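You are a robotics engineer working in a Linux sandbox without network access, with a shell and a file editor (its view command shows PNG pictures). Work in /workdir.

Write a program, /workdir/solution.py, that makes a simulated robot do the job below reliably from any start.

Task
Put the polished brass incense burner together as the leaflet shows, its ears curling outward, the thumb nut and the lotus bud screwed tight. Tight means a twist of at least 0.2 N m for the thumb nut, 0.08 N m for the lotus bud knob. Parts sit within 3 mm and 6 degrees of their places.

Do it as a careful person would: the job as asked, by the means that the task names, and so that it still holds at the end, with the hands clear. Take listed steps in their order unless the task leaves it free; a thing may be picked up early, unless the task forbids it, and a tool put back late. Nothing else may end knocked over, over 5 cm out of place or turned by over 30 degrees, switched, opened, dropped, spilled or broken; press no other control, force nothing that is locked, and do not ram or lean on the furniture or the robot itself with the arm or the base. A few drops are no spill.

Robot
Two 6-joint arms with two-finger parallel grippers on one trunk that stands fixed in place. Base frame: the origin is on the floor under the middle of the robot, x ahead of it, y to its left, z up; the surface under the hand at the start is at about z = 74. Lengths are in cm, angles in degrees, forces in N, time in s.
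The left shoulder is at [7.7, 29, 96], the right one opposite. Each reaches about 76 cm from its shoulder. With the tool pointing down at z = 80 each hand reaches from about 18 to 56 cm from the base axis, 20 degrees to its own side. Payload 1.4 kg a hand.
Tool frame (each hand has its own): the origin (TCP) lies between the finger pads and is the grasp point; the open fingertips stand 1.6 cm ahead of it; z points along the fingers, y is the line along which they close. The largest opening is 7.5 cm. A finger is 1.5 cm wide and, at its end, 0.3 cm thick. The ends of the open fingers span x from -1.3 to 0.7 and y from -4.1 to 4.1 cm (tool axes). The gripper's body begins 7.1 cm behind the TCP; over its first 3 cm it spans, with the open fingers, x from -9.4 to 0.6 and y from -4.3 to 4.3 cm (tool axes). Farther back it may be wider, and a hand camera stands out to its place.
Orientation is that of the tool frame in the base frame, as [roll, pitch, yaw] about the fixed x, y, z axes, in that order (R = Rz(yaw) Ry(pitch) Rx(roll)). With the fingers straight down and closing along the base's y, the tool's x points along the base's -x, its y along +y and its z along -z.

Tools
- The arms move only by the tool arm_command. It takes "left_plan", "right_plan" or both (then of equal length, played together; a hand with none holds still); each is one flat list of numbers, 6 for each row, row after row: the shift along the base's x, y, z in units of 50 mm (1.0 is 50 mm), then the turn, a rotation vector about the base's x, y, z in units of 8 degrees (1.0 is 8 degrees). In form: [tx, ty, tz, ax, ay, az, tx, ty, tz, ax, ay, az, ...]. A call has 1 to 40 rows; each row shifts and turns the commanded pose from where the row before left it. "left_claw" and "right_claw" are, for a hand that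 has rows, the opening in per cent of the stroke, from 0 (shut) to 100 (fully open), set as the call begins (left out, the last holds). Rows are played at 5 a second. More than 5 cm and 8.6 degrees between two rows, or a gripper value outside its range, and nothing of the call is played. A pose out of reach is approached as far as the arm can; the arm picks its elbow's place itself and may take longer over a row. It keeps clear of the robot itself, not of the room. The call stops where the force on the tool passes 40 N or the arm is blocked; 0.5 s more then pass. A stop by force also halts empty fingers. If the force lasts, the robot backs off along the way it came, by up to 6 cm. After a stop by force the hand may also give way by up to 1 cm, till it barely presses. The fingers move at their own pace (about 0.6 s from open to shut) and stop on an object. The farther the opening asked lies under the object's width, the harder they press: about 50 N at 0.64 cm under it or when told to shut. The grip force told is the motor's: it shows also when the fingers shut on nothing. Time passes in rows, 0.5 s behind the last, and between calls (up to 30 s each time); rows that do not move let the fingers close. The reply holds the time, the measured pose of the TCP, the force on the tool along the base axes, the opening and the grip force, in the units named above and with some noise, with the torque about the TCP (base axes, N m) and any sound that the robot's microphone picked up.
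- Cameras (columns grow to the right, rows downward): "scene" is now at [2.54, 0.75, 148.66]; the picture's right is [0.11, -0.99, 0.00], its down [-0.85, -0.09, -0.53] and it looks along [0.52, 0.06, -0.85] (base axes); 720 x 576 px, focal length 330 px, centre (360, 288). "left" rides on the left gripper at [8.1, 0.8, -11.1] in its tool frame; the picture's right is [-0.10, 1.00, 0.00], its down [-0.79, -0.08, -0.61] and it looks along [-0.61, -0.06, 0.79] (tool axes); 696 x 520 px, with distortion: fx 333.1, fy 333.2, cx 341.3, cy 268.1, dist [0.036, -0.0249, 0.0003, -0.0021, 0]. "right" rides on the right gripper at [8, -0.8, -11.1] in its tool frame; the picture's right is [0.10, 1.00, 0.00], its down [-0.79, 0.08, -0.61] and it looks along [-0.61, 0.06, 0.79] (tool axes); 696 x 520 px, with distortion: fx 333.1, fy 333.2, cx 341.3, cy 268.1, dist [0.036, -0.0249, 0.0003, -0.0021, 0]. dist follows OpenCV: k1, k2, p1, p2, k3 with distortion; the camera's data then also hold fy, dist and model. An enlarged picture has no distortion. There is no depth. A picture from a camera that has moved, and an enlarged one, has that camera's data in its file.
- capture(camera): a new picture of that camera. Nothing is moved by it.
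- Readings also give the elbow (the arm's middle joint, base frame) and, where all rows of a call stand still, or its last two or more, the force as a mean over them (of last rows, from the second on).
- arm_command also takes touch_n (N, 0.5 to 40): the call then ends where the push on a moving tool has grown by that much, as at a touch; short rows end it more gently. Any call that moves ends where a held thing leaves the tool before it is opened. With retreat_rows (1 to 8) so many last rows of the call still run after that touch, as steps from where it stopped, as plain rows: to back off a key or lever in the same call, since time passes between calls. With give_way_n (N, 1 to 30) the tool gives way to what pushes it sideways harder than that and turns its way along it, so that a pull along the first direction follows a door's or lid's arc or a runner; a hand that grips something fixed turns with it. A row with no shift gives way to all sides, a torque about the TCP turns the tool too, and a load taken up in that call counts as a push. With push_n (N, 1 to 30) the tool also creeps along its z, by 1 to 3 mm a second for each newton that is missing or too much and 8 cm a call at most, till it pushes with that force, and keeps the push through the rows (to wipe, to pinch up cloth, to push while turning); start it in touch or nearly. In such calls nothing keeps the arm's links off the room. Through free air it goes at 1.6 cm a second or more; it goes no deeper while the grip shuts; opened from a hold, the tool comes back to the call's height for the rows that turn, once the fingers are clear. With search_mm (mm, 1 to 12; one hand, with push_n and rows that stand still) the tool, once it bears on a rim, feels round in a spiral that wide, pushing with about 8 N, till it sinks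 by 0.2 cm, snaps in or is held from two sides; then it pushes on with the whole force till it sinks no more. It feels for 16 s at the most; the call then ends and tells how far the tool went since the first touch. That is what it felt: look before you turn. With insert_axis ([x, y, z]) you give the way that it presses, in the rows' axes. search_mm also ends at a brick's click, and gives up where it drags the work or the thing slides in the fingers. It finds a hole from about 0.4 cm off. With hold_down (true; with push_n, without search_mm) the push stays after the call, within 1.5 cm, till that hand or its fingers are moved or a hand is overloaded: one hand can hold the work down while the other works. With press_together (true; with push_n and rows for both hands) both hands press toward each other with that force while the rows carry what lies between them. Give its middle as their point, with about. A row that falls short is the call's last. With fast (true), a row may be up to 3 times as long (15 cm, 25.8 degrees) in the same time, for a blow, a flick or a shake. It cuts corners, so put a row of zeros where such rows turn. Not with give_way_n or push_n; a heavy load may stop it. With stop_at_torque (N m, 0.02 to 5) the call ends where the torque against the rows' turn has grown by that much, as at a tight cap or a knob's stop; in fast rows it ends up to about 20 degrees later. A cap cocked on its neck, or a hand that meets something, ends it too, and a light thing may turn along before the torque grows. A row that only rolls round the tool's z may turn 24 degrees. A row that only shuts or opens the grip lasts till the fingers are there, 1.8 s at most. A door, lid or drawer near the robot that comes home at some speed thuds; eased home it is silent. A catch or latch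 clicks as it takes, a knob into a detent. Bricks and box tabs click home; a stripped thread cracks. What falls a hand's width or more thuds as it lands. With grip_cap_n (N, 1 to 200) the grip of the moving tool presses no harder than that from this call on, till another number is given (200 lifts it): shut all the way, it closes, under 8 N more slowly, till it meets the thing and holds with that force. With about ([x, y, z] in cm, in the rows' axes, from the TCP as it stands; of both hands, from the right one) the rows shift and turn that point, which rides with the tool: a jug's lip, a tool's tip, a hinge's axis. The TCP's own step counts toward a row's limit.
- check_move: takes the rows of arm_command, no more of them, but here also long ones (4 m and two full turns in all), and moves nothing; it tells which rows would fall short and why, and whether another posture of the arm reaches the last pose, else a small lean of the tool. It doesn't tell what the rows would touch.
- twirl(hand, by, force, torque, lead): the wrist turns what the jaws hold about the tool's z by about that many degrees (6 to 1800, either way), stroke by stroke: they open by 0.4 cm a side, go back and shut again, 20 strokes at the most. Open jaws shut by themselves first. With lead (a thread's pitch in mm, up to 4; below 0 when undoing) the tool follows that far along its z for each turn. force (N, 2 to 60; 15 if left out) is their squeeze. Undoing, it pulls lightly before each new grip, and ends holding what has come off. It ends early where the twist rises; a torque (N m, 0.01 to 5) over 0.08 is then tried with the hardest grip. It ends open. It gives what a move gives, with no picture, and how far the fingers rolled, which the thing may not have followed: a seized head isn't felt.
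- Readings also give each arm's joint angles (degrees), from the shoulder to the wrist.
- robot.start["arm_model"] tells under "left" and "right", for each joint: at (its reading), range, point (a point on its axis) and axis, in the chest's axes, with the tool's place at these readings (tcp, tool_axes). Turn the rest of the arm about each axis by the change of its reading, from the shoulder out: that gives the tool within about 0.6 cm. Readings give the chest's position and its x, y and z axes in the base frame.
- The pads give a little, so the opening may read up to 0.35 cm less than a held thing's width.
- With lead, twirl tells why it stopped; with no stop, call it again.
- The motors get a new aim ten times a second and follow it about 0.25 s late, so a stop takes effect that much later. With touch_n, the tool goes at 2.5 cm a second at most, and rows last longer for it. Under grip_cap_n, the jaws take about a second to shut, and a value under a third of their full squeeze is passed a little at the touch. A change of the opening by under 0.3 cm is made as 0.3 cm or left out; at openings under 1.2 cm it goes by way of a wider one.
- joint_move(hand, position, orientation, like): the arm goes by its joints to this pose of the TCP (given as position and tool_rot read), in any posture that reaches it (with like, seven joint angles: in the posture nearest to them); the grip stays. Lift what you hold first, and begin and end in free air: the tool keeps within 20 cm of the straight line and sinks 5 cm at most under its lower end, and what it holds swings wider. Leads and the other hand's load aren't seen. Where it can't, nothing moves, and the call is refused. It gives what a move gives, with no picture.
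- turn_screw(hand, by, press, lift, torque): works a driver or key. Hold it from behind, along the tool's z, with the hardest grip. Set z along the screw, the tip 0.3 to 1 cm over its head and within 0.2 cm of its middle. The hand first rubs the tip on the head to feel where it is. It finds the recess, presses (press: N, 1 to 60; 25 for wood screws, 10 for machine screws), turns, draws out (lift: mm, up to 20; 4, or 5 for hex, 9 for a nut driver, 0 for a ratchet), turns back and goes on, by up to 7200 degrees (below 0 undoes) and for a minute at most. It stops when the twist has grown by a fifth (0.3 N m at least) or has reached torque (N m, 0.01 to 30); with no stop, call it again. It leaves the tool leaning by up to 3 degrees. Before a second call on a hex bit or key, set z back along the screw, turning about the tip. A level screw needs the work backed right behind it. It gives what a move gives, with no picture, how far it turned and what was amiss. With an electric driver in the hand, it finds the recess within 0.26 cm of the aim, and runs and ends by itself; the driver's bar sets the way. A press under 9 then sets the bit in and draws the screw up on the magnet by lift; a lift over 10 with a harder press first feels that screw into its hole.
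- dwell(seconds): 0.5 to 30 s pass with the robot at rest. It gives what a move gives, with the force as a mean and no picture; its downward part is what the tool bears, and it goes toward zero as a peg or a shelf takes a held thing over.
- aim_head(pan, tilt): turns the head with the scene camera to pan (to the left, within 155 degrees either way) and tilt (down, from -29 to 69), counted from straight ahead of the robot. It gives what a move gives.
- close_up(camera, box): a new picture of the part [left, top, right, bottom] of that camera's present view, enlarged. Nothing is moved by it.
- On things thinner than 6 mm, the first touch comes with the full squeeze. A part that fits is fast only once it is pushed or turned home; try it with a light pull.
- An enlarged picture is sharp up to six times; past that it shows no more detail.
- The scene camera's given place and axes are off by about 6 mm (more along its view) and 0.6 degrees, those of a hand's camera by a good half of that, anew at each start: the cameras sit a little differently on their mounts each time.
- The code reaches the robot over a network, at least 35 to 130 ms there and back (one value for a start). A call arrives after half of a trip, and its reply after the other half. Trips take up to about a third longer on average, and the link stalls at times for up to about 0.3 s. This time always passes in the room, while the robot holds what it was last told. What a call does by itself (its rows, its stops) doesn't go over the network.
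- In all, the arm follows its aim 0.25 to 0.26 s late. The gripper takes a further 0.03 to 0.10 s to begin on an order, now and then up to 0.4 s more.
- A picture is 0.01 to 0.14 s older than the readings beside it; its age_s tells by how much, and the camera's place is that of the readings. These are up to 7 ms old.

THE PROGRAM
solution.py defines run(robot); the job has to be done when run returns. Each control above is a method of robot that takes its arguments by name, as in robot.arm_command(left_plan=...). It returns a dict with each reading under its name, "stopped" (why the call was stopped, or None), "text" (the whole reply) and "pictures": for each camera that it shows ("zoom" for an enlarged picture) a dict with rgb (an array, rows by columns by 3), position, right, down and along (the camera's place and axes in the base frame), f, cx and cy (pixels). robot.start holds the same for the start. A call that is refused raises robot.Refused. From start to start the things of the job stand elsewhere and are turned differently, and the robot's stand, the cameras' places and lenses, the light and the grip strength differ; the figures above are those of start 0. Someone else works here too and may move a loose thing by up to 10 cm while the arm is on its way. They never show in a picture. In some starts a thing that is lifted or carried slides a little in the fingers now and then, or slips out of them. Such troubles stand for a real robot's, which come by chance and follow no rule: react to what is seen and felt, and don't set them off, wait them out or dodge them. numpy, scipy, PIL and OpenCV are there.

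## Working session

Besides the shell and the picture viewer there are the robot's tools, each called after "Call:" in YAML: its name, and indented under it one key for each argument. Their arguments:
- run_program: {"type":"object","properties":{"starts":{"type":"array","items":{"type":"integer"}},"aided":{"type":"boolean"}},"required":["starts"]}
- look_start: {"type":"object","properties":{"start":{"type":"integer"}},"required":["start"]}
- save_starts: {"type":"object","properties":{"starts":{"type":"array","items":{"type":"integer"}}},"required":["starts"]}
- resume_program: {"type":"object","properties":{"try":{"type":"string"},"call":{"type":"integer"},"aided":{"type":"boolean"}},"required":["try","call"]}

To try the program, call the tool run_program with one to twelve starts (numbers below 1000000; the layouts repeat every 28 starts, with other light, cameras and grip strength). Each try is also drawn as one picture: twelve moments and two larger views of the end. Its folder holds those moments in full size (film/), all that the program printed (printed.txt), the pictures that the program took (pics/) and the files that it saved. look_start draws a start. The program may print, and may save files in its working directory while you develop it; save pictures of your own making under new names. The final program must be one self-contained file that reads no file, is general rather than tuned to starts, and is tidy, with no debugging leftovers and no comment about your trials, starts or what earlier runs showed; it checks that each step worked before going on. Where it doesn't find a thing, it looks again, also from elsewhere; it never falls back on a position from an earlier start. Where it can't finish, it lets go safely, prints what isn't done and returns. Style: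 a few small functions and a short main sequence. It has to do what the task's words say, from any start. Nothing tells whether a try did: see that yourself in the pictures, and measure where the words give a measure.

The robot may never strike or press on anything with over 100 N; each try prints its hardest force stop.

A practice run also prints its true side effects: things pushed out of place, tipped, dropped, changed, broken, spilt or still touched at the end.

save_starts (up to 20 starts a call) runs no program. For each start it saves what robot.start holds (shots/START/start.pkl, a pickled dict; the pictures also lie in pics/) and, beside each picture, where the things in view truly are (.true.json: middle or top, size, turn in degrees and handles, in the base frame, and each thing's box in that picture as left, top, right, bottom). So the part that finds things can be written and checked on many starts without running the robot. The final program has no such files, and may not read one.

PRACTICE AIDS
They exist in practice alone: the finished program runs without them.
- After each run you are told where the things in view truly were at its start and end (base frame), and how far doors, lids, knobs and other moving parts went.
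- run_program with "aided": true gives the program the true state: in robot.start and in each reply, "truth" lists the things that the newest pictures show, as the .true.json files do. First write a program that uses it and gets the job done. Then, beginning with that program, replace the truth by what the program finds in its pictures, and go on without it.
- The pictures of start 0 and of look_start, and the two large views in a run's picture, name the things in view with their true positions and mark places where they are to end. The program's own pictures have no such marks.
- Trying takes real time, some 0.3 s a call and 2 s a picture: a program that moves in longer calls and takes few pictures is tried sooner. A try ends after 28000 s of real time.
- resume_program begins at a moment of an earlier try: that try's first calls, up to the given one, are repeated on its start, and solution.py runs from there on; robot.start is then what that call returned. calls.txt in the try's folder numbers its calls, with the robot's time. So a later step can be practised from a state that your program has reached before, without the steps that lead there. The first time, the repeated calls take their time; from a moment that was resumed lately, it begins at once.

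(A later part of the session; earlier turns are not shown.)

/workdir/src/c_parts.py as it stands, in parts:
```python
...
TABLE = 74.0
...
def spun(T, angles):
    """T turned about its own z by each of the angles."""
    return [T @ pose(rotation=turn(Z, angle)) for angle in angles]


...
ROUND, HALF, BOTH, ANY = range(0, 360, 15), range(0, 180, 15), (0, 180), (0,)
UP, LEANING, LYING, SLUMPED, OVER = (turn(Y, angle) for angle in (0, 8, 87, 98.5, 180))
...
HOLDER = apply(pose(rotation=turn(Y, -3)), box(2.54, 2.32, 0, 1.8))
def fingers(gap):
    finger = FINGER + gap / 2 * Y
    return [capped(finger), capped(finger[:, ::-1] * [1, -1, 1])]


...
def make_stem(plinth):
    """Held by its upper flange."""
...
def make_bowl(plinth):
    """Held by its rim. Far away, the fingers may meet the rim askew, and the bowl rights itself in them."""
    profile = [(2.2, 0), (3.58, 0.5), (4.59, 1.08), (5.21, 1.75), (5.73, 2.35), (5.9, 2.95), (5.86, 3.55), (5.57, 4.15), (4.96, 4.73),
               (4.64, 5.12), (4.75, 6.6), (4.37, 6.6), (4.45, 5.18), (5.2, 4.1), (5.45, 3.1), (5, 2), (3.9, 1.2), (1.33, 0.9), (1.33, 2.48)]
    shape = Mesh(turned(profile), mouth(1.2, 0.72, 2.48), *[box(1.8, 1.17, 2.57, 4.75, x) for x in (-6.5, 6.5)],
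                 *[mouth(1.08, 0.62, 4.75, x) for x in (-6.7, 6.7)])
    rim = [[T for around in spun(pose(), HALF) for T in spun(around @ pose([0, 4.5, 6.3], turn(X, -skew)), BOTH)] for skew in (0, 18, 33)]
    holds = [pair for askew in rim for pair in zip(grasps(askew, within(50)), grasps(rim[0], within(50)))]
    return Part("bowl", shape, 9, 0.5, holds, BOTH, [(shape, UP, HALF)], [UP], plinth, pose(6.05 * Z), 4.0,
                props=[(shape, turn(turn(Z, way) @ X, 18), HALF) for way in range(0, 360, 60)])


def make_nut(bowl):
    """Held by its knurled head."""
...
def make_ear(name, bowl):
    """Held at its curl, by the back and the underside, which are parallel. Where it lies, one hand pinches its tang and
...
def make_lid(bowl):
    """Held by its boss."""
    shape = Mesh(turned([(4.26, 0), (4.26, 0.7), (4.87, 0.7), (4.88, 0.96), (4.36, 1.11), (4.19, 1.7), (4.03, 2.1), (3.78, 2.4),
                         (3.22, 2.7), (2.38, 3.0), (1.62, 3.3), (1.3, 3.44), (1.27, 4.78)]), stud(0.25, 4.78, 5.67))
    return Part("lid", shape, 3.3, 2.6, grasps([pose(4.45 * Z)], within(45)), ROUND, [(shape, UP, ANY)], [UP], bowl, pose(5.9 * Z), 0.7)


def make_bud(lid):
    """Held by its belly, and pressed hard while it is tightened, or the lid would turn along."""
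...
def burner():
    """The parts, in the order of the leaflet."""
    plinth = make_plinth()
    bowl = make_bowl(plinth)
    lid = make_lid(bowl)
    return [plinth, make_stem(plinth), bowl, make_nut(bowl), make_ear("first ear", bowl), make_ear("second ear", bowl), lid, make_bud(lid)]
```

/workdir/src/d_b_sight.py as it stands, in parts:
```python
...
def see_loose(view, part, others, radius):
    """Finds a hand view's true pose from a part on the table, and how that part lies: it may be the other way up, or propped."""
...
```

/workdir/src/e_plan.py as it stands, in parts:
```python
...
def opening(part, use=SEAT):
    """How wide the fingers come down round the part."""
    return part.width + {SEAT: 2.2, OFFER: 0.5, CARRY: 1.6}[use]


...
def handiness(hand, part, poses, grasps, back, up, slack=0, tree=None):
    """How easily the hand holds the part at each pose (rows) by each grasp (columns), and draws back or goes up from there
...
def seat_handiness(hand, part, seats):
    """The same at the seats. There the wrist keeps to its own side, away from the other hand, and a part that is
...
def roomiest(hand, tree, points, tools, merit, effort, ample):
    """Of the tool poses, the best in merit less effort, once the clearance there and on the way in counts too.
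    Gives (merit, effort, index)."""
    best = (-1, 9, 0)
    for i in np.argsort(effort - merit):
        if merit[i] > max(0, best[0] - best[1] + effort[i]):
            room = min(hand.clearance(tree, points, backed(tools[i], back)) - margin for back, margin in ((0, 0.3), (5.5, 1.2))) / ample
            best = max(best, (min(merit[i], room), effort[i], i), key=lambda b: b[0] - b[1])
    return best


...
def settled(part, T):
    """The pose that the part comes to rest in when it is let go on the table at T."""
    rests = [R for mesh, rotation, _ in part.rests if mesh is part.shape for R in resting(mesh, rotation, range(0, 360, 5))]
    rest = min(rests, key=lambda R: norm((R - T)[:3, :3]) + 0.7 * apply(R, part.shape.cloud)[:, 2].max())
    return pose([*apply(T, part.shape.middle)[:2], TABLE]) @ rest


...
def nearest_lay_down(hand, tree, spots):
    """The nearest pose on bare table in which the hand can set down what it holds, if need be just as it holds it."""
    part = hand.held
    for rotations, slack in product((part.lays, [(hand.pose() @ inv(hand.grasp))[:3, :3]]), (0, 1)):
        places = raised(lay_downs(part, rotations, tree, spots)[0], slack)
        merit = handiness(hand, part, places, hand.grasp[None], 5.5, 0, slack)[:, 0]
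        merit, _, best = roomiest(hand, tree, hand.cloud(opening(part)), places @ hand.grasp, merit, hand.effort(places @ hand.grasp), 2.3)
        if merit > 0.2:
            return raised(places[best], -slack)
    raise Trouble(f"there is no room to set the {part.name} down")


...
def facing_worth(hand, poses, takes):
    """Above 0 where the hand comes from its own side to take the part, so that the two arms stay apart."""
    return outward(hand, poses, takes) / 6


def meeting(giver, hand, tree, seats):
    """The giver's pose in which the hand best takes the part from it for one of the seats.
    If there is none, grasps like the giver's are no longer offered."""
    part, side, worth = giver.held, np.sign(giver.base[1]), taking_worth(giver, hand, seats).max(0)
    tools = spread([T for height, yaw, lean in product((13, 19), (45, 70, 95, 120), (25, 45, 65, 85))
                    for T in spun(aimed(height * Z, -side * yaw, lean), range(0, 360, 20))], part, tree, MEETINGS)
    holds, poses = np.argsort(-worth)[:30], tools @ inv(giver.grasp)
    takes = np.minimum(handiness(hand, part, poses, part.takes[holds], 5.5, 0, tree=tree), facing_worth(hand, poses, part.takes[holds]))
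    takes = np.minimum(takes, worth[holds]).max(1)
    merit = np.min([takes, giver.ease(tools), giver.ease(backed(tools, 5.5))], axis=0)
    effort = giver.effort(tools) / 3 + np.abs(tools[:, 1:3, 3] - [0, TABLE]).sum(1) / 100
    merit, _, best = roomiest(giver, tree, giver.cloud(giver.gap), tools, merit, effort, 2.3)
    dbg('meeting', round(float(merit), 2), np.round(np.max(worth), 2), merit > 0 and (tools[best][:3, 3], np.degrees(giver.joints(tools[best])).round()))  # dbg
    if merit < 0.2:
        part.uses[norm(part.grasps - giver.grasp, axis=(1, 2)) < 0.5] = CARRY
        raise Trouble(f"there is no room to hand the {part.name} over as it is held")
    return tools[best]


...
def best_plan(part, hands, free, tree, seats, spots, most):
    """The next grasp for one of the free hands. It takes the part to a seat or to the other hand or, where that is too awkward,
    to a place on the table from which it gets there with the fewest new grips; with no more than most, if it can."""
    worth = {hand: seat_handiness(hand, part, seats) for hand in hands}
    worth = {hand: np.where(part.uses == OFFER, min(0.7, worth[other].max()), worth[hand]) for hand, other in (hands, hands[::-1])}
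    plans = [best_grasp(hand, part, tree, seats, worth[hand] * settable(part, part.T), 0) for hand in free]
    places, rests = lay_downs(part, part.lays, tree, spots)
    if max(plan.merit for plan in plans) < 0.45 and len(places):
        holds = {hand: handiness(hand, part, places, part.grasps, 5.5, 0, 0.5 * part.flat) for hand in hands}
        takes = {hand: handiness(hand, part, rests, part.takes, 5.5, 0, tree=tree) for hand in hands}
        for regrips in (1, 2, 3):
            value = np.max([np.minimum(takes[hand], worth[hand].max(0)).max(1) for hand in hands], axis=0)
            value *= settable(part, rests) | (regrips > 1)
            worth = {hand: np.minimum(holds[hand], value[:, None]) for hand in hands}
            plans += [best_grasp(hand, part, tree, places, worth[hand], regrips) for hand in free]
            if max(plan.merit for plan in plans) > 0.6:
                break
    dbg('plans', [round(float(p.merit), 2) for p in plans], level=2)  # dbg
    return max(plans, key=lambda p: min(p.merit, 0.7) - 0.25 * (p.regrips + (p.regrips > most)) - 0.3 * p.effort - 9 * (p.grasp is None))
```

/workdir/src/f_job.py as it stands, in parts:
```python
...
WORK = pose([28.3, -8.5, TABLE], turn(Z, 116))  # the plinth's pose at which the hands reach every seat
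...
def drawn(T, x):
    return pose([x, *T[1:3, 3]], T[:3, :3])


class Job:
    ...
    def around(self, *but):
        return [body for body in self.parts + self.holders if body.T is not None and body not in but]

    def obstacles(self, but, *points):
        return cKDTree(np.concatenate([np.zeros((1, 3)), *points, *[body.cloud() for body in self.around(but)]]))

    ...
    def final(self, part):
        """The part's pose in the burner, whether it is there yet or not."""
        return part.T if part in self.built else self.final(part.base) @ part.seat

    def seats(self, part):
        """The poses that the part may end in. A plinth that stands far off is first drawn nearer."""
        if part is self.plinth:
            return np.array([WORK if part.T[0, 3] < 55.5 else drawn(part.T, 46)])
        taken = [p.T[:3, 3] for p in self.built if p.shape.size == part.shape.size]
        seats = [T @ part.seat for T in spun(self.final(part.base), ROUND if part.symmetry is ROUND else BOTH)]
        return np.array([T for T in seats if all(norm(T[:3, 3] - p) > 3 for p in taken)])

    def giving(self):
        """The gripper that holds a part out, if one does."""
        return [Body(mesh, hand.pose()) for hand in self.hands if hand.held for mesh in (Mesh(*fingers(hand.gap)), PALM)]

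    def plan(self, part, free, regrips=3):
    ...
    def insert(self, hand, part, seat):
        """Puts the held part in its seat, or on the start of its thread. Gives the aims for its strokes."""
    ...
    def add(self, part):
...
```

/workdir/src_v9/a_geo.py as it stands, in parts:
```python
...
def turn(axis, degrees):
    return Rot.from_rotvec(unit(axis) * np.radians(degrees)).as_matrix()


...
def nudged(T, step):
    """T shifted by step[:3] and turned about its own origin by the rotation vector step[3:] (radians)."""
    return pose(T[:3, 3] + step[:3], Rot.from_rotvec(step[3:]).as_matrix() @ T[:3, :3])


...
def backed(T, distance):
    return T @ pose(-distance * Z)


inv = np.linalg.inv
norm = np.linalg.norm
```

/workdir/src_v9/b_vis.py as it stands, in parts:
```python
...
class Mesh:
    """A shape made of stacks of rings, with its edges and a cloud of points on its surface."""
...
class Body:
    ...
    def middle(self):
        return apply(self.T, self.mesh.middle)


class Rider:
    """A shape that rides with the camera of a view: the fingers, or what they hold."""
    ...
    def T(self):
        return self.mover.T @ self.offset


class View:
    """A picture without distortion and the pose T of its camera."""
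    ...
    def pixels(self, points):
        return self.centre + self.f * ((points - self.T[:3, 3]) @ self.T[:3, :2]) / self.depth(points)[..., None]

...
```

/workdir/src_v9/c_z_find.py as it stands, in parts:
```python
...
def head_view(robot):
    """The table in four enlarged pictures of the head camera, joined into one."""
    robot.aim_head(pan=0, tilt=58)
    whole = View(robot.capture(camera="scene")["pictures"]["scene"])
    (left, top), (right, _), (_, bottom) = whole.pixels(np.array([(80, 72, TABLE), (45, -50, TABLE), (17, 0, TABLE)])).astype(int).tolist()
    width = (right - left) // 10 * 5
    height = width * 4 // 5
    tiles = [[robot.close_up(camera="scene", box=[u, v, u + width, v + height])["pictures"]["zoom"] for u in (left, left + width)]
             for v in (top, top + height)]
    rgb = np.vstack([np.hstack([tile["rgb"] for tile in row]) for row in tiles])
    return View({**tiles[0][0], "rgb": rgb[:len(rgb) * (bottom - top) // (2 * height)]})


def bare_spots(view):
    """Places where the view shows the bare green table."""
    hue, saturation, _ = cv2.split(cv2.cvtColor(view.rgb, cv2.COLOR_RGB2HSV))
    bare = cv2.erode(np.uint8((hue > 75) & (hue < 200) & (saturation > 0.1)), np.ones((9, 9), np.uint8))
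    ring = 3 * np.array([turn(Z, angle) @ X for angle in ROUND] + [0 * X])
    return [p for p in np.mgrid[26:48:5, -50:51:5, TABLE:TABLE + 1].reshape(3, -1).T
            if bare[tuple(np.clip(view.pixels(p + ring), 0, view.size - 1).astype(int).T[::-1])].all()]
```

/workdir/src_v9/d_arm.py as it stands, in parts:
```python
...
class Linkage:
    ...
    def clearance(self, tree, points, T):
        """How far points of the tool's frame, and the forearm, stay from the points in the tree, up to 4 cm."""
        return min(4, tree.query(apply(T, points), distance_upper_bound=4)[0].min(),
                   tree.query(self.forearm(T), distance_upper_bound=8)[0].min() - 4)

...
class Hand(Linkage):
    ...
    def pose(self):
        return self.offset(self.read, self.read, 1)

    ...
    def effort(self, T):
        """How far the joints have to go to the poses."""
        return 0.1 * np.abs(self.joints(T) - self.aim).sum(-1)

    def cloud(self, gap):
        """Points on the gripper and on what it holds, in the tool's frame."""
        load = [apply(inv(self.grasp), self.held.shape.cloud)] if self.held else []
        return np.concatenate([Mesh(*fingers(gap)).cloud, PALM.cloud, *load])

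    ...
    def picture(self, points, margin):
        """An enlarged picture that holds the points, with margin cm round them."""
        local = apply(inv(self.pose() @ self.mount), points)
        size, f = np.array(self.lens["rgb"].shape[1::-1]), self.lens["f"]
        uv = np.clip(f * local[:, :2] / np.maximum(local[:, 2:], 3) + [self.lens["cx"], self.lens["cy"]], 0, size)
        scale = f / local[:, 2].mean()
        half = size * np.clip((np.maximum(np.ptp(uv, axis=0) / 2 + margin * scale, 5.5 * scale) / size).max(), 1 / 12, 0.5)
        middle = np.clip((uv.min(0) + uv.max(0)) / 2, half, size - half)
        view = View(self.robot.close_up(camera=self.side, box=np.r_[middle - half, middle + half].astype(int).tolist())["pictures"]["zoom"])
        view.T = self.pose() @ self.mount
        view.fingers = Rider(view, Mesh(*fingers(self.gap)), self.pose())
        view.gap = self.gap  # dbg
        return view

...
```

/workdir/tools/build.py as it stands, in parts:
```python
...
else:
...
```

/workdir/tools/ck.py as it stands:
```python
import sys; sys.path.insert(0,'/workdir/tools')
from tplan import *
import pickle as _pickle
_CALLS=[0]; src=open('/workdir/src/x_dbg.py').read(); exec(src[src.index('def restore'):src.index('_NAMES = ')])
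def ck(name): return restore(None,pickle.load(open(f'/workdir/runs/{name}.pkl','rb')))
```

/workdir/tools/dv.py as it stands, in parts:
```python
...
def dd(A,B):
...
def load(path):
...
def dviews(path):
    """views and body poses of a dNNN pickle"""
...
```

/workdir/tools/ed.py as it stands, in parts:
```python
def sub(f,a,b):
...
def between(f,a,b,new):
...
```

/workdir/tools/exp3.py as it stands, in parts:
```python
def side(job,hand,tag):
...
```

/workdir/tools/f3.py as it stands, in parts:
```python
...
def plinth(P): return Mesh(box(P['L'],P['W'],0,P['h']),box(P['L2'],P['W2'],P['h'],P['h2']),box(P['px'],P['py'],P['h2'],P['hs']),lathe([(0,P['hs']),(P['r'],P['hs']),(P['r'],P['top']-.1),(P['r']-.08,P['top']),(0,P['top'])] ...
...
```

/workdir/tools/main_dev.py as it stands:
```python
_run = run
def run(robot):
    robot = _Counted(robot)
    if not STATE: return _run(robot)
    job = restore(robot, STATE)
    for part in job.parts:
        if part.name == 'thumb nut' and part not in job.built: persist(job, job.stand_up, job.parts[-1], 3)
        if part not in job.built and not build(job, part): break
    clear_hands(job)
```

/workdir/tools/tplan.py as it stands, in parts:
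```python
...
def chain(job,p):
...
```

```bash
cd /workdir; cat > tools/tbud.py <<'E'
"""early stand-up of the bud, then plans of the other parts, from the bowl checkpoints"""
import sys; sys.path.insert(0,'/workdir/tools')
from ck import *
builtins.dbg=lambda *a,level=1: None
runs=sorted(glob.glob('/workdir/runs/0[34][0-9]_start*/ck_bowl.pkl'))
R=float(sys.argv[2])
for f in runs[int(sys.argv[1])::2]:
    job=ck(f[len('/workdir/runs/'):-4]); bud=job.parts[-1]
    if bud.T is None or abs(bud.T[2,2])>0.3: continue
    out=[f[14:25],bud.middle().round()]
    spots=job.spots
    if R:
      job.spots=[s for s in spots if abs(s[1])<=40 and norm(s-job.plinth.T[:3,3])>R]
      for r in (2,1,1):
        if abs(bud.T[2,2])<0.3:
            try: plan=job.plan(bud,job.hands,r)
            except Trouble as e: out.append(str(e)); break
            out.append((round(float(plan.merit),2),plan.hand.side[0],plan.regrips,plan.goal[:2,3].round().tolist()))
            bud.T=settled(bud,plan.goal); job.spots=[s for s in job.spots if norm(s-bud.middle())>8]
    out.append('|'); job.spots=spots
    for p in job.parts[3:7]:
        try: plan=job.plan(p,job.hands); out.append((round(float(plan.merit),2),plan.regrips))
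        except Trouble as e: out.append(str(e)); break
        if p.mesh is not p.shape: job.holders.append(Body(Mesh(HOLDER),p.T))
        p.T=job.seats(p)[0] if plan.regrips else plan.goal; p.mesh=p.shape; job.built.append(p)
    print(*out,flush=True)
E
export OMP_NUM_THREADS=1; for R in 0 24; do (timeout 280 python3 tools/tbud.py 0 $R > v/f0_$R.txt 2>&1 &  timeout 280 python3 tools/tbud.py 1 $R > v/f1_$R.txt 2>&1; wait); done; paste <(sort v/f?_24.txt) <(sort v/f?_0.txt | cut -d'|' -f2) | sed 's/\.0//g; s/, /,/g' | cut -c1-200
```

```text
030_start0/ [ 59. -33.  76.] (11,'r',1,[46,-35]) | (0.65,0) (1.2,0) (0.76,0) (1.2,0)	 (0.65,0) (1.2,0) (0.76,0) (1.2,0)
030_start11 [ 45. -24.  76.] (0.9,'r',1,[36,-35]) | (0.65,0) (0.79,0) (0.91,0) (1.2,0)	 (0.65,0) (0.79,0) (0.91,0) (1.2,0)
030_start12 [ 42. -16.  76.] (1.2,'r',2,[48,-25]) (1.2,'r',1,[36,-30]) | (0.65,0) (0.48,0) (1.2,0) (1.2,0)	 (0.65,0) (0.48,0) (1.2,0) (1.2,0)
030_start2/ [ 45. -21.  76.] (1.2,'r',2,[36,-33]) (0.62,'r',1,[26,-40]) | (0.49,2) (0.79,0) (1.2,0) (1.2,0)	 (0.49,2) (0.79,0) (1.2,0) (1.2,0)
030_start4/ [ 41. -19.  76.] (0.99,'r',2,[43,-29]) (0.99,'r',1,[31,-35]) | (0.65,0) (0.88,0) (1.2,0) (1.2,0)	 (0.65,0) (0.88,0) (1.2,0) (1.2,0)
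030_start5/ [ 45. -21.  76.] (0.93,'r',1,[46,-30]) | (1.2,1) (11,0) (1.2,0) (1.2,0)	 (1.2,1) (11,0) (1.2,0) (1.2,0)
030_start7/ [ 46. -15.  76.] (1.2,'r',2,[46,-23]) (1.2,'r',1,[46,-35]) | (0.65,0) (0.79,0) (0.94,0) (1.2,0)	 (0.65,0) (0.79,0) (0.94,0) (1.2,0)
030_start9/ [ 54. -14.  76.] (0.27,'r',2,[48,-30]) (12,'r',1,[36,-35]) | (0.65,0) (12,0) (0.76,0) (1.2,0)	 (0.65,0) (12,0) (0.76,0) (1.2,0)
037_start14 [ 51. -27.  76.] (1.11,'r',2,[46,-38]) (1.11,'r',1,[36,-40]) | (1.2,1) (0.88,0) (0.67,0) (1.2,0)	 (1.2,1) (0.88,0) (0.67,0) (1.2,0)
037_start15 [ 43. -10.  76.] (1.2,'r',2,[46,-23]) (1.2,'r',1,[46,-35]) | (0.65,0) (1.2,0) (0.87,0) (1.2,0)	 (0.65,0) (1.2,0) (0.87,0) (1.2,0)
037_start19 [ 42. -20.  76.] (0.67,'l',2,[48,10]) (0.87,'r',1,[41,-30]) | (0.65,0) (1.2,0) (0.84,0) (1.2,0)	 (0.65,0) (1.2,0) (0.84,0) (1.2,0)
037_start20 [ 43. -19.  76.] (11,'r',2,[48,-24]) (11,'r',1,[46,-35]) | (0.65,0) (1.2,0) (0.96,0) (1.2,0)	 (0.65,0) (1.2,0) (0.96,0) (1.2,0)
037_start21 [ 39. -24.  76.] (0.49,'r',1,[41,-30]) | (0.65,0) (0.5,0) (1.17,0) (1.2,0)	 (0.65,0) (0.5,0) (1.17,0) (1.2,0)
047_start22 [ 46. -21.  76.] (0.68,'r',1,[41,-30]) | (0.65,0) (0.84,0) (1.2,0) (1.2,0)	 (0.65,0) (0.84,0) (1.2,0) (1.2,0)
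047_start25 [ 48. -33.  76.] (0.87,'r',2,[46,-38]) (0.87,'r',1,[36,-40]) | (0.4,0) (0.91,0) (0.82,0) (1.2,0)	 (0.4,0) (0.91,0) (0.82,0) (1.2,0)
047_start26 [ 54. -10.  76.] (0.86,'r',2,[36,-38]) (1.2,'r',1,[46,-40]) | (0.65,0) (0.96,0) (0.49,0) (1.2,0)	 (0.65,0) (0.96,0) (0.49,0) (1.2,0)
047_start27 [ 47. -22.  76.] (0.9,'r',2,[48,-30]) (0.9,'r',1,[36,-30]) | (0.65,0) (0.7,1) the second ear can't be reached	 (0.65,0) (0.7,1) the second ear can't be reached
048_start28 [ 60. -32.  76.] (0.99,'r',1,[46,-35]) | (0.65,0) (1.2,0) (0.82,0) (1.2,0)	 (0.65,0) (1.2,0) (0.82,0) (1.2,0)
048_start29 [ 43. -15.  76.] (17,'r',2,[41,-28]) (17,'r',1,[46,-40]) | (0.65,0) (1.2,0) (0.87,0) (1.2,0)	 (0.65,0) (1.2,0) (0.87,0) (1.2,0)
048_start30 [ 44. -20.  76.] (1.2,'r',2,[36,-33]) (1.2,'r',1,[46,-40]) | (0.65,0) (0.81,0) (1.2,0) (1.2,0)	 (0.65,0) (0.81,0) (1.2,0) (1.2,0)
048_start31 [ 44. -11.  76.] (0.76,'r',1,[46,-25]) | (0.65,0) (1.2,0) (0.82,0) (1.2,0)	 (0.65,0) (1.2,0) (0.82,0) (1.2,0)
048_start32 [ 42. -19.  76.] (0.93,'r',2,[43,-29]) (0.93,'r',1,[31,-35]) | (0.65,0) (0.81,0) (1.2,0) (1.2,0)	 (0.65,0) (0.81,0) (1.2,0) (1.2,0)
048_start33 [ 46. -21.  76.] (0.94,'r',1,[41,-30]) | (1.2,1) (0.64,0) (1.16,0) (1.2,0)	 (1.2,1) (0.64,0) (1.16,0) (1.2,0)
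048_start38 [ 45. -20.  76.] (1.14,'r',1,[41,-30]) | (0.65,0) (0.73,0) (18,0) (1.2,0)	 (0.65,0) (0.73,0) (18,0) (1.2,0)
048_start40 [ 42. -17.  76.] (1.2,'r',2,[48,-30]) (1.2,'r',1,[36,-35]) | (0.65,0) (1.2,0) (12,0) (1.2,0)	 (0.65,0) (1.2,0) (12,0) (1.2,0)
```

```bash
cd /workdir; grep -E "plan (first|second)" runs/047_start27/log.txt | cut -c1-170 | head; cat > tools/t27.py <<'E'
import sys; sys.path.insert(0,'/workdir/tools')
from ck import *
for c,k in (('047_start27/ck_thumb_nut',4),('047_start27/ck_first_ear',5)):
    job=ck(c); print([p.middle().round() for p in job.parts[4:]],[p.T[:3,0].round(1) for p in job.parts[4:6]]); chain(job,job.parts[k])
E
python3 tools/t27.py
```

```text
[234 738s] plan first ear 0.69 left 0 use 0 [-28  67  50   3  18 -55] [-71 -10 139   8 -41 -95] [25. -1. 83.] [0. 0. 1.]
[238 751s] plan first ear 0.69 left 0 use 0 [-29  63  59  -2  16 -57] [-73 -14 140  12 -43 -99] [25. -1. 83.] [0. 0. 1.]
[266 846s] plan second ear 0.8 right 0 use 0 [ -8  56  64  34 -49  21] [  0   6 118  49 -52  -4] [ 31. -13.  83.] [0. 0. 1.]
[270 860s] plan second ear 0.8 right 0 use 0 [ -7  60  55  41 -52  19] [  2   9 113  53 -54  -5] [ 31. -13.  83.] [0. 0. 1.]
[array([ 60., -11.,  78.]), array([ 60., -20.,  78.]), array([ 44., -11.,  78.]), array([ 47., -22.,  76.])] [array([ 0. ,  1. , -0.1]), array([ 0., -1., -0.])]
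plans [0.69, -1.0]
plan first ear 0.69 left 0 use 0 [-28  67  50   3  18 -55] [-71 -10 139   8 -41 -95] [25. -1. 83.] [0. 0. 1.]
[array([25.,  0., 86.]), array([ 60., -20.,  78.]), array([ 44., -11.,  78.]), array([ 47., -22.,  76.])] [array([-0.4,  0.9,  0. ]), array([ 0., -1., -0.])]
plans [-1.0, 0.8]
plan second ear 0.8 right 0 use 0 [ -8  56  64  34 -49  21] [  0   6 118  49 -52  -4] [ 31. -13.  83.] [0. 0. 1.]
```

```bash
cd /workdir; cat > tools/t27.py <<'E'
import sys; sys.path.insert(0,'/workdir/tools')
from ck import *
for c in ['047_start27/ck_bowl']+[f[5:-4] for f in sorted(glob.glob('runs/0[34][0-9]_start*/ck_thumb_nut.pkl'))]:
    job=ck(c); p=job.parts[4]; seats=job.seats(p); seats=seats[np.argsort(-seats[:,1,3])]
    print(c[:12],job.plinth.T[:2,3].round(1),seats[:,:2,3].round().tolist(),[seat_handiness(h,p,seats).max(1).round(2).tolist() for h in job.hands],np.r_[job.hands[0].error[:3],np.degrees(job.hands[0].error[3:])].round(1))
E
python3 tools/t27.py | sed 's/\.0\b//g' | cut -c1-180 | head -50
```

```text
047_start27/ [27.8 -6.7] [[25, -1], [31, -13]] [[1.2, -1], [-0.16, 1.2]] [ 0.9  0.7 -0.6  3.5  0.4 -1.2]
030_start0/c [28.6 -7.6] [[26, -2], [32, -14]] [[1.2, -1], [-0.09, 1.2]] [ 0.7 -1.7  0.  -0.7 -4.8 -2. ]
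030_start11/ [28.2 -7.9] [[25, -2], [31, -14]] [[1.2, -1], [-0.11, 1.2]] [-1.  -0.3 -0.3  0.1 -1.6  2.6]
030_start12/ [28.3 -6.4] [[25, -1], [31, -13]] [[1.2, -1], [-0.13, 1.2]] [-0.8  0.1 -0.9 -0.8  3.5  2.4]
030_start2/c [28.4 -8.1] [[26, -2], [31, -14]] [[1.2, -1], [-0.16, 1.2]] [-1.7 -0.8 -0.8  1.3  2.   4.7]
030_start4/c [27.8 -8.7] [[25, -3], [31, -15]] [[1.2, -1], [-0.05, 1.19]] [-1.6 -0.5 -0.4 -0.6 -0.2  1.6]
030_start5/c [28.4 -8.7] [[25, -3], [31, -15]] [[1.2, -1], [-0.08, 1.2]] [-1.5 -0.8 -1.   1.7  2.2  3.3]
030_start7/c [26.7 -9.8] [[24, -4], [30, -16]] [[1.2, -1], [-0.03, 1.05]] [-3.  -0.7  0.2 -0.4 -2.5  3.6]
030_start9/c [27.8 -8.2] [[25, -2], [31, -14]] [[1.2, -1], [-0.12, 1.2]] [ 0.1 -0.6 -0.1  1.2 -3.3  1. ]
037_start14/ [28.  -8.4] [[25, -3], [31, -14]] [[1.2, -1], [-0.02, 1.2]] [-0.6 -0.4 -0.3  1.2 -2.4  3. ]
037_start15/ [28.7 -8.5] [[26, -3], [32, -15]] [[1.2, -1], [-0.12, 1.2]] [-0.8 -1.1 -0.4  0.7 -0.1  2. ]
037_start16/ [29.3 -9.5] [[27, -4], [32, -16]] [[1.2, -1], [-0.29, 1.2]] [-2.2 -0.4 -0.1 -0.6 -1.2  2.9]
037_start17/ [28.9 -7.7] [[26, -2], [32, -14]] [[1.2, -1], [-0.23, 1.2]] [ 0.6  0.2 -0.9 -0.3  1.1  1.1]
037_start18/ [28.5 -8.6] [[26, -2], [31, -15]] [[1.2, -1], [-0.33, 1.2]] [-0.9  0.3 -1.4 -1.2  6.5  2.7]
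037_start19/ [28.2 -8.1] [[25, -2], [31, -14]] [[1.2, -1], [-0.11, 1.2]] [-0.6 -1.2 -0.2  0.1 -3.1  1.4]
037_start20/ [28.4 -8.8] [[26, -3], [31, -15]] [[1.2, -1], [-0.15, 1.2]] [-0.9 -2.  -0.1  0.3 -2.5  0.6]
037_start21/ [28.5 -7.2] [[26, -1], [31, -13]] [[1.2, -1], [-0.2, 1.2]] [ 0.3 -0.5 -0.9  1.8 -0.2 -0.9]
047_start22/ [28.1 -7.8] [[25, -2], [31, -14]] [[1.2, -1], [-0.02, 1.2]] [-0.1 -1.5 -0.3  0.7 -1.3  2.9]
047_start23/ [28.  -8.3] [[25, -2], [31, -14]] [[1.2, -1], [-0.1, 1.2]] [-0.9 -0.9 -0.3  1.2  0.1  1.3]
047_start24/ [28.3 -8.3] [[26, -2], [31, -14]] [[1.2, -1], [-0.15, 1.2]] [ 0.7 -0.3 -1.2 -2.7  5.  -0.8]
047_start26/ [28.1 -7.1] [[25, -1], [31, -13]] [[1.2, -1], [-0.14, 1.2]] [ 0.6 -0.9 -0.4 -0.9 -1.1 -0.8]
047_start27/ [28.  -6.5] [[25, -1], [31, -13]] [[1.2, -1], [-0.16, 1.2]] [-0.6 -0.3 -0.6  2.  -2.   3.5]
047_start49/ [28.5 -6.7] [[26, -1], [31, -13]] [[1.2, -1], [-0.2, 1.2]] [-0.1 -0.7 -0.7  1.9 -0.5 -0.5]
048_start28/ [28.4 -8.8] [[25, -3], [32, -15]] [[1.2, -1], [0.19, 1.2]] [ 0.4 -1.   0.  -0.5 -4.7  0.3]
048_start29/ [29.4 -7.3] [[26, -1], [32, -13]] [[1.2, -1], [-0.08, 1.2]] [ 0.2 -1.1 -0.6 -0.4  3.4  3. ]
048_start31/ [28.4 -7.9] [[25, -2], [31, -14]] [[1.2, -1], [-0.1, 1.2]] [ 0.  -0.8 -0.1 -1.4  0.5  3.2]
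048_start32/ [28.2 -8. ] [[25, -2], [31, -14]] [[1.2, -1], [-0.13, 1.2]] [-1.  -0.5 -0.3 -0.4 -0.2  2.1]
048_start33/ [28.3 -7.3] [[25, -1], [31, -14]] [[1.2, -1], [-0.21, 1.2]] [ 0.2  1.  -1.3  2.9  2.4  2.1]
048_start38/ [27.7 -7.7] [[25, -2], [31, -14]] [[1.2, -1], [-0.12, 1.2]] [-1.3 -0.  -0.2 -2.1  1.7  3.2]
048_start40/ [29.8 -8.1] [[27, -2], [33, -14]] [[1.2, -1], [0.03, 1.2]] [-0.3 -1.1 -0.9 -0.9  3.5  1.7]
048_start44/ [28.9 -8.4] [[26, -2], [32, -15]] [[1.2, -1], [-0.14, 1.2]] [-0.5 -1.5  0.  -0.7 -1.1  2.8]
```

```bash
cd /workdir; cat > tools/tpair.py <<'E'
"""the value of each ear for each seat"""
import sys; sys.path.insert(0,'/workdir/tools')
from ck import *
builtins.dbg=lambda *a,level=1: None
for f in sorted(glob.glob('runs/0[34][0-9]_start*/ck_thumb_nut.pkl'))[int(sys.argv[1])::2]:
    job=ck(f[5:-4]); ears=job.parts[4:6]; seats=job.seats(ears[0]); seats=seats[np.argsort(-seats[:,1,3])]; out=[]; t=time.time()
    for e in ears:
        tree=job.obstacles(e); row=[]
        for s in seats:
            p=best_plan(e,job.hands,job.hands,tree,s[None],job.spots,3)
            row.append(f'{p.merit:.1f}{p.hand.side[0]}{p.regrips}')
        out.append(f'{e.middle()[:2].round()} {np.degrees(np.arctan2(e.T[1,0],e.T[0,0])):5.0f} '+'/'.join(row))
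    print(f[5:16],*out,round(time.time()-t),flush=True)
E
export OMP_NUM_THREADS=1; (timeout 560 python3 tools/tpair.py 0 > v/f0.txt 2>&1 &  timeout 560 python3 tools/tpair.py 1 > v/f1.txt 2>&1; wait); sort v/f0.txt v/f1.txt | cut -c1-220 | head -40
```

```text
030_start0/ [ 58. -21.]   -90 -1.0l0/1.2r0 [ 58. -12.]    88 0.8l0/0.7l1 28
030_start11 [ 58. -15.]    89 0.8l0/0.7r1 [ 58. -25.]   -89 -1.0l0/0.9r0 28
030_start12 [57. -5.]    87 0.7l0/0.7l1 [ 57. -14.]   -91 -1.0l0/1.2r0 24
030_start2/ [ 57. -11.]    89 0.8l0/0.7l1 [ 57. -20.]   -88 -1.0l0/1.1r0 24
030_start4/ [57. -6.]    85 0.9l0/0.7l1 [ 56. -15.]   -94 -1.0l0/1.2r0 24
030_start5/ [ 57. -11.]    86 1.0l0/0.7l1 [ 57. -21.]   -92 -1.0l0/1.2r0 27
030_start7/ [ 58. -15.]   -90 -1.0l0/0.8r0 [58. -5.]    89 0.9l0/0.7l1 23
030_start9/ [ 58. -19.]   -89 -1.0l0/1.0r0 [ 58. -10.]    89 0.8l0/0.7l1 32
037_start14 [ 58. -29.]   -89 -1.0l0/0.8r0 [ 58. -20.]    88 0.7r1/0.7r1 53
037_start15 [ 58. -10.]   -88 -1.0l0/1.2r0 [58. -0.]    90 0.9l0/0.7l1 30
037_start16 [56. -9.]   -89 -1.0l0/1.2r0 [56.  0.]    88 1.2l0/0.7l1 28
037_start17 [ 57. -20.]   -90 -1.0l0/1.2r0 [ 57. -11.]    89 0.9l0/0.7l1 34
037_start18 [ 58. -15.]    89 0.8l0/0.7r1 [ 58. -25.]   -89 -1.0l0/0.9r0 36
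037_start19 [ 57. -20.]   -89 -1.0l0/1.2r0 [ 57. -11.]    89 0.8l0/0.7l1 39
037_start20 [ 57. -15.]   -92 -1.0l0/1.2r0 [58. -6.]    87 1.0l0/0.7l1 27
037_start21 [ 57. -11.]    88 0.8l0/0.7l1 [ 57. -20.]   -89 -1.0l0/1.2r0 31
047_start22 [ 58. -11.]    89 0.8l0/0.7l1 [ 58. -20.]   -88 -1.0l0/1.2r0 36
047_start23 [57. -5.]    89 0.9l0/0.7l1 [ 57. -15.]   -88 -1.0l0/1.2r0 32
047_start24 [ 58. -11.]    89 0.8l0/0.7l1 [ 58. -21.]   -89 -1.0l0/0.8r0 28
047_start26 [ 58. -20.]   -88 -1.0l0/0.7r0 [ 58. -11.]    89 0.7l0/0.7l1 30
047_start27 [ 60. -11.]    88 0.7l0/0.7l1 [ 60. -20.]   -88 -1.0l0/0.8r0 31
047_start49 [ 58. -11.]    88 0.7l0/0.7l1 [ 57. -20.]   -88 -1.0l0/1.2r0 26
048_start28 [ 58. -20.]   -88 -1.0l0/1.2r0 [ 58. -11.]    88 1.0l0/0.7l1 29
048_start29 [ 59. -16.]   -88 -1.0l0/1.2r0 [58. -7.]    89 0.9l0/0.7l1 27
048_start31 [ 59. -10.]   -88 -1.0l0/1.2r0 [58. -0.]    89 0.8l0/0.7l1 22
048_start32 [58. -6.]    84 0.8l0/0.7l1 [ 57. -15.]   -94 -1.0l0/1.2r0 27
048_start33 [ 58. -11.]    85 0.8l0/0.6l1 [ 58. -21.]   -92 -1.0l0/1.2r0 29
048_start38 [57. -5.]    88 0.7l0/0.7l1 [ 57. -15.]   -88 -1.0l0/1.1r0 24
048_start40 [ 57. -15.]   -90 -1.0l0/1.2r0 [57. -6.]    87 1.0l0/0.7l1 29
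048_start44 [57. -1.]    88 0.9l0/0.7l1 [ 57. -10.]   -88 -1.0l0/1.2r0 25
```

```bash
cd /workdir; cat > /tmp/e2.py <<'E'
import sys; sys.path.insert(0,'/workdir/tools')
from ed import *
between('f_job.py','    def seats(self, part):','    def giving(self):','''    def seats(self, part):
        """The poses that the part may end in. A plinth that stands far off is first drawn nearer. An ear leaves the other one
        the socket that it sits in, or that it faces from its holder."""
        if part is self.plinth:
            return np.array([WORK if part.T[0, 3] < 55.5 else drawn(part.T, 46)])
        seats = [T @ part.seat for T in spun(self.final(part.base), ROUND if part.symmetry is ROUND else BOTH)]
        for twin in self.around(part):
            if twin in self.parts and twin.flat and part.flat and (twin in self.built or twin.mesh is not twin.shape):
                seats = [min(seats, key=lambda T: T[:3, 0] @ twin.T[:3, 0])]
        return np.array(seats)

''')
sub('c_z_find.py','np.mgrid[26:48:5, -50:51:5,','np.mgrid[26:48:5, -40:51:5,')
E
python3 /tmp/e2.py; export OMP_NUM_THREADS=1; python3 tools/t27.py | head -2 | cut -c1-150; cat > tools/t35.py <<'E'
import sys; sys.path.insert(0,'/workdir/tools')
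from dv import *
P={p.name:p for p in burner()}
# the stem picture of start 35, with the wider radius, and the inverted nut of start 30
for f,name,rad in (('runs/048_start35/d009','stem',3.5),('runs/048_start35/d009','stem',6),('runs/048_start30/d020','thumb nut',3.5)):
    (v,),b=dviews(f); part=P[name]
    s=pickle.load(open(sorted(x for x in glob.glob(os.path.dirname(f)+'/d*_survey.pkl') if x<f)[-1],'rb')); part.T=dict(s['bodies'])[name]
    if name=='stem':
        job=pickle.load(open('runs/048_start35/ck_plinth.pkl','rb')); e=job['hands'][0]['error']; v.T0=v.T; F=v.fingers.T
        # undo the fit: the pose that the hand believed
        import re; J=np.array([2.8,-2.35,2.58,*np.radians([-0.14,-0.07,5.53])]); G=nudged(F,-J); v.T=G@inv(F)@v.T; v.fingers.T=G
    v.fingers=Rider(v,v.fingers.mesh,v.fingers.T); F0=v.fingers.T; t=time.time()
    m=see_loose(v,part,[],rad); print(name,rad,round(m.share,2),dd(F0,v.fingers.T),part.T[:3,2],round(time.time()-t,1))
E
python3 tools/t35.py | grep -v guesses; (python3 tools/tplan.py 1,2 0,3,5,8 | grep -v plans | cut -c1-150)
```

```text
047_start27/ [27.8 -6.7] [[25.0, -1.0]] [[1.2], [-0.16]] [ 0.9  0.7 -0.6  3.5  0.4 -1.2]
030_start0/c [28.6 -7.6] [[32.0, -14.0]] [[-1.0], [1.2]] [ 0.7 -1.7  0.  -0.7 -4.8 -2. ]
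stem 3.5 0.28 [ 3.79 -0.73 -0.26 -1.63  2.33  5.37] [-0.31 -0.47  0.83] 2.0
stem 6 0.88 [ 1.61 -5.55 -0.    1.59 -0.94  1.04] [-0.02 -0.02  1.  ] 0.7
thumb nut 3.5 0.78 [ 0.02 -0.17 -1.28  1.1   0.11 -0.57] [-0.01  0.01 -1.  ] 0.1
plan stem 1.2 left 0 use 0 [  7  14 122  32  10  78] [-61  46  65  60   5  33] [28. -8. 76.] [0. 0. 1.]
plan stem 1.2 left 0 use 0 [24 46 70 57 12 63] [-60  44  69  60  13  64] [28. -8. 76.] [0. 0. 1.]
plan stem 1.2 left 0 use 0 [  8  22 111  44   9  74] [-61  46  65  64   9  62] [28. -8. 76.] [0. 0. 1.]
plan stem 1.2 left 0 use 0 [  4  28 100  45  13  65] [-60  44  69  60  13  64] [28. -8. 76.] [0. 0. 1.]
plan bowl 1.2 left 0 use 0 [15 46 62 67 20 74] [-59  30  77  70  20  80] [28. -8. 80.] [0. 0. 1.]
plan bowl 1.2 left 0 use 0 [16 51 55 65 28 73] [-68  31  79  45 -16 -31] [28. -8. 80.] [0. 0. 1.]
plan bowl 1.2 left 0 use 0 [ 1 43 68 65 19 78] [-66  35  70  56  -6 -16] [28. -8. 80.] [0. 0. 1.]
plan bowl 1.2 left 0 use 0 [ 3 45 66 62 12 67] [-61  31  76  70  15  78] [28. -8. 80.] [0. 0. 1.]
```

```bash
cd /workdir; python3 tools/build.py final; wc solution.py; awk 'length>135{print FILENAME": "FNR": "length}' src/[a-w]_*.py | grep -v x_dbg | while read l; do f=${l%%:*}; n=$(echo $l | cut -d: -f2); sed -n "${n}p" $f | grep -v '# dbg$' | cut -c1-60 | sed "s|^|$l |"; done | head -40; python3 -m pyflakes solution.py 2>&1 | head; python3 - <<'E'
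import re,ast
s=open('/workdir/solution.py').read(); t=ast.parse(s)
names=set()
for n in ast.walk(t):
    if isinstance(n,(ast.FunctionDef,ast.ClassDef)): names.add(n.name)
    if isinstance(n,ast.Name) and isinstance(n.ctx,ast.Store): names.add(n.id)
    if isinstance(n,ast.Attribute) and isinstance(n.ctx,ast.Store): names.add(n.attr)
    if isinstance(n,ast.arg): names.add(n.arg)
print([n for n in names if len(re.findall(r'\b'+n+r'\b',s))<2])
E
```

```text
 1607 10964 82803 solution.py
src/c_parts.py: 94: 140                (4.64, 5.12), (4.75, 6.6), (4.37, 6.6), (4.45
src/c_parts.py: 97: 138     rim = [[T for around in spun(pose(), HALF) for T in spun
src/c_parts.py: 146: 136     return Part("lid", shape, 3.3, 2.6, grasps([pose(4.45 * 
src/c_parts.py: 163: 139     return [plinth, make_stem(plinth), bowl, make_nut(bowl),
src/c_z_find.py: 77: 139     (left, top), (right, _), (_, bottom) = whole.pixels(np.a
src/d_arm.py: 234: 140         view = View(self.robot.close_up(camera=self.side, bo
src/e_plan.py: 63: 136             room = min(hand.clearance(tree, points, backed(t
src/e_plan.py: 131: 139         merit, _, best = roomiest(hand, tree, hand.cloud(ope
src/e_plan.py: 160: 136     takes = np.minimum(handiness(hand, part, poses, part.tak
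src/e_plan.py: 202: 137     return max(plans, key=lambda p: min(p.merit, 0.7) - 0.25
python3.13: No module named pyflakes
[]
```

```bash
cd /workdir; cat > /tmp/e3.py <<'E'
import sys; sys.path.insert(0,'/workdir/tools')
from ed import *
f='c_parts.py'
sub(f,'''(4.96, 4.73),
               (4.64, 5.12), (4.75, 6.6), (4.37, 6.6), (4.45, 5.18), (5.2, 4.1), (5.45, 3.1), (5, 2), (3.9, 1.2), (1.33, 0.9), (1.33, 2.48)]''','''(4.96, 4.73),
               (4.64, 5.12), (4.75, 6.6), (4.37, 6.6), (4.45, 5.18), (5.2, 4.1), (5.45, 3.1), (5, 2), (3.9, 1.2), (1.33, 0.9),
               (1.33, 2.48)]''')
sub(f,"turn(X, -skew)), BOTH)] for skew in (0, 18, 33)]","turn(X, -skew)), BOTH)]\n           for skew in (0, 18, 33)]")
sub(f,"[(shape, UP, ANY)], [UP], bowl, pose(5.9 * Z), 0.7)","[(shape, UP, ANY)], [UP],\n                bowl, pose(5.9 * Z), 0.7)")
sub(f,'''    return [plinth, make_stem(plinth), bowl, make_nut(bowl), make_ear("first ear", bowl), make_ear("second ear", bowl), lid, make_bud(lid)]''','''    ears = make_ear("first ear", bowl), make_ear("second ear", bowl)
    return [plinth, make_stem(plinth), bowl, make_nut(bowl), *ears, lid, make_bud(lid)]''')
sub('c_z_find.py',"    (left, top), (right, _), (_, bottom) = whole.pixels(np.array([(80, 72, TABLE), (45, -50, TABLE), (17, 0, TABLE)])).astype(int).tolist()\n","    corners = np.array([(80, 72, TABLE), (45, -50, TABLE), (17, 0, TABLE)])\n    (left, top), (right, _), (_, bottom) = whole.pixels(corners).astype(int).tolist()\n")
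sub('d_arm.py','''        view = View(self.robot.close_up(camera=self.side, box=np.r_[middle - half, middle + half].astype(int).tolist())["pictures"]["zoom"])
''','''        frame = np.r_[middle - half, middle + half].astype(int).tolist()
        view = View(self.robot.close_up(camera=self.side, box=frame)["pictures"]["zoom"])
''')
f='e_plan.py'
sub(f,'''            room = min(hand.clearance(tree, points, backed(tools[i], back)) - margin for back, margin in ((0, 0.3), (5.5, 1.2))) / ample
            best = max(best, (min(merit[i], room), effort[i], i)''','''            room = min(hand.clearance(tree, points, backed(tools[i], back)) - margin for back, margin in ((0, 0.3), (5.5, 1.2)))
            best = max(best, (min(merit[i], room / ample), effort[i], i)''')
sub(f,'''        merit = handiness(hand, part, places, hand.grasp[None], 5.5, 0, slack)[:, 0]
        merit, _, best = roomiest(hand, tree, hand.cloud(opening(part)), places @ hand.grasp, merit, hand.effort(places @ hand.grasp), 2.3)
''','''        merit, tools = handiness(hand, part, places, hand.grasp[None], 5.5, 0, slack)[:, 0], places @ hand.grasp
        merit, _, best = roomiest(hand, tree, hand.cloud(opening(part)), tools, merit, hand.effort(tools), 2.3)
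''')
sub(f,'''    holds, poses = np.argsort(-worth)[:30], tools @ inv(giver.grasp)
    takes = np.minimum(handiness(hand, part, poses, part.takes[holds], 5.5, 0, tree=tree), facing_worth(hand, poses, part.takes[holds]))
    takes = np.minimum(takes, worth[holds]).max(1)
    merit = np.min([takes, giver''','''    holds, poses = np.argsort(-worth)[:30], tools @ inv(giver.grasp)
    takes = part.takes[holds]
    taking = np.minimum(handiness(hand, part, poses, takes, 5.5, 0, tree=tree), facing_worth(hand, poses, takes))
    merit = np.min([np.minimum(taking, worth[holds]).max(1), giver''')
sub(f,'''    return max(plans, key=lambda p: min(p.merit, 0.7) - 0.25 * (p.regrips + (p.regrips > most)) - 0.3 * p.effort - 9 * (p.grasp is None))''','''    return max(plans, key=lambda p: (p.grasp is not None, min(p.merit, 0.7) - (p.regrips + (p.regrips > most)) / 4 - 0.3 * p.effort))''')
E
python3 /tmp/e3.py; export OMP_NUM_THREADS=1; python3 tools/tplan.py 3,7 0,2 | grep -v plans | cut -c1-150; python3 tools/build.py dev tools/main_dev.py; rm -rf src_v10; cp -r src src_v10
```

```text
plan thumb nut 0.65 right 0 use 0 [ 13  51  65  64   0 -96] [ 52  13 105  62   0 -94] [28. -8. 82.] [0. 0. 1.]
plan thumb nut 0.87 right 2 use 0 [  4  31 118  -6  25  28] [  0  53  76  66  24 -57] [ 42. -39.  76.] [-0.5 -0.8 -0.4]
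    3.1s
plan thumb nut 1.2 right 1 use 0 [-31  37  99  44 -42 -91] [-36  55  76  67 -33  59] [ 41. -40.  74.] [0.  0.1 1. ]
plan thumb nut 0.65 right 0 use 0 [ -9  35  96  49   0 -89] [ 52  13 105  62   0 -94] [28. -8. 82.] [0. 0. 1.]
plan lotus bud 1.2 right 1 use 0 [-4 46 87  3  0  0] [-31  59  64  69 -30  66] [ 46. -40.  74.] [0.  0.1 1. ]
plan lotus bud 1.2 right 0 use 0 [ -8  44  80  56   0 -88] [ 52   8  93  79   0 -94] [28. -8. 91.] [0. 0. 1.]
plan lotus bud 1.2 right 2 use 0 [12 59 55 74 -1  9] [-12  31 108  43  -7  68] [ 36. -28.  75.] [ 0.2 -1.   0.1]
plan lotus bud 1.2 right 1 use 0 [-23  50  91  61 -30  51] [-16  22 126  20 -40 -71] [ 36. -30.  74.] [0.1 0.1 1. ]
plan lotus bud 1.2 right 0 use 0 [  8  24 115  40   0 -97] [ 52   8  93  79   0 -94] [28. -8. 91.] [0. 0. 1.]
```

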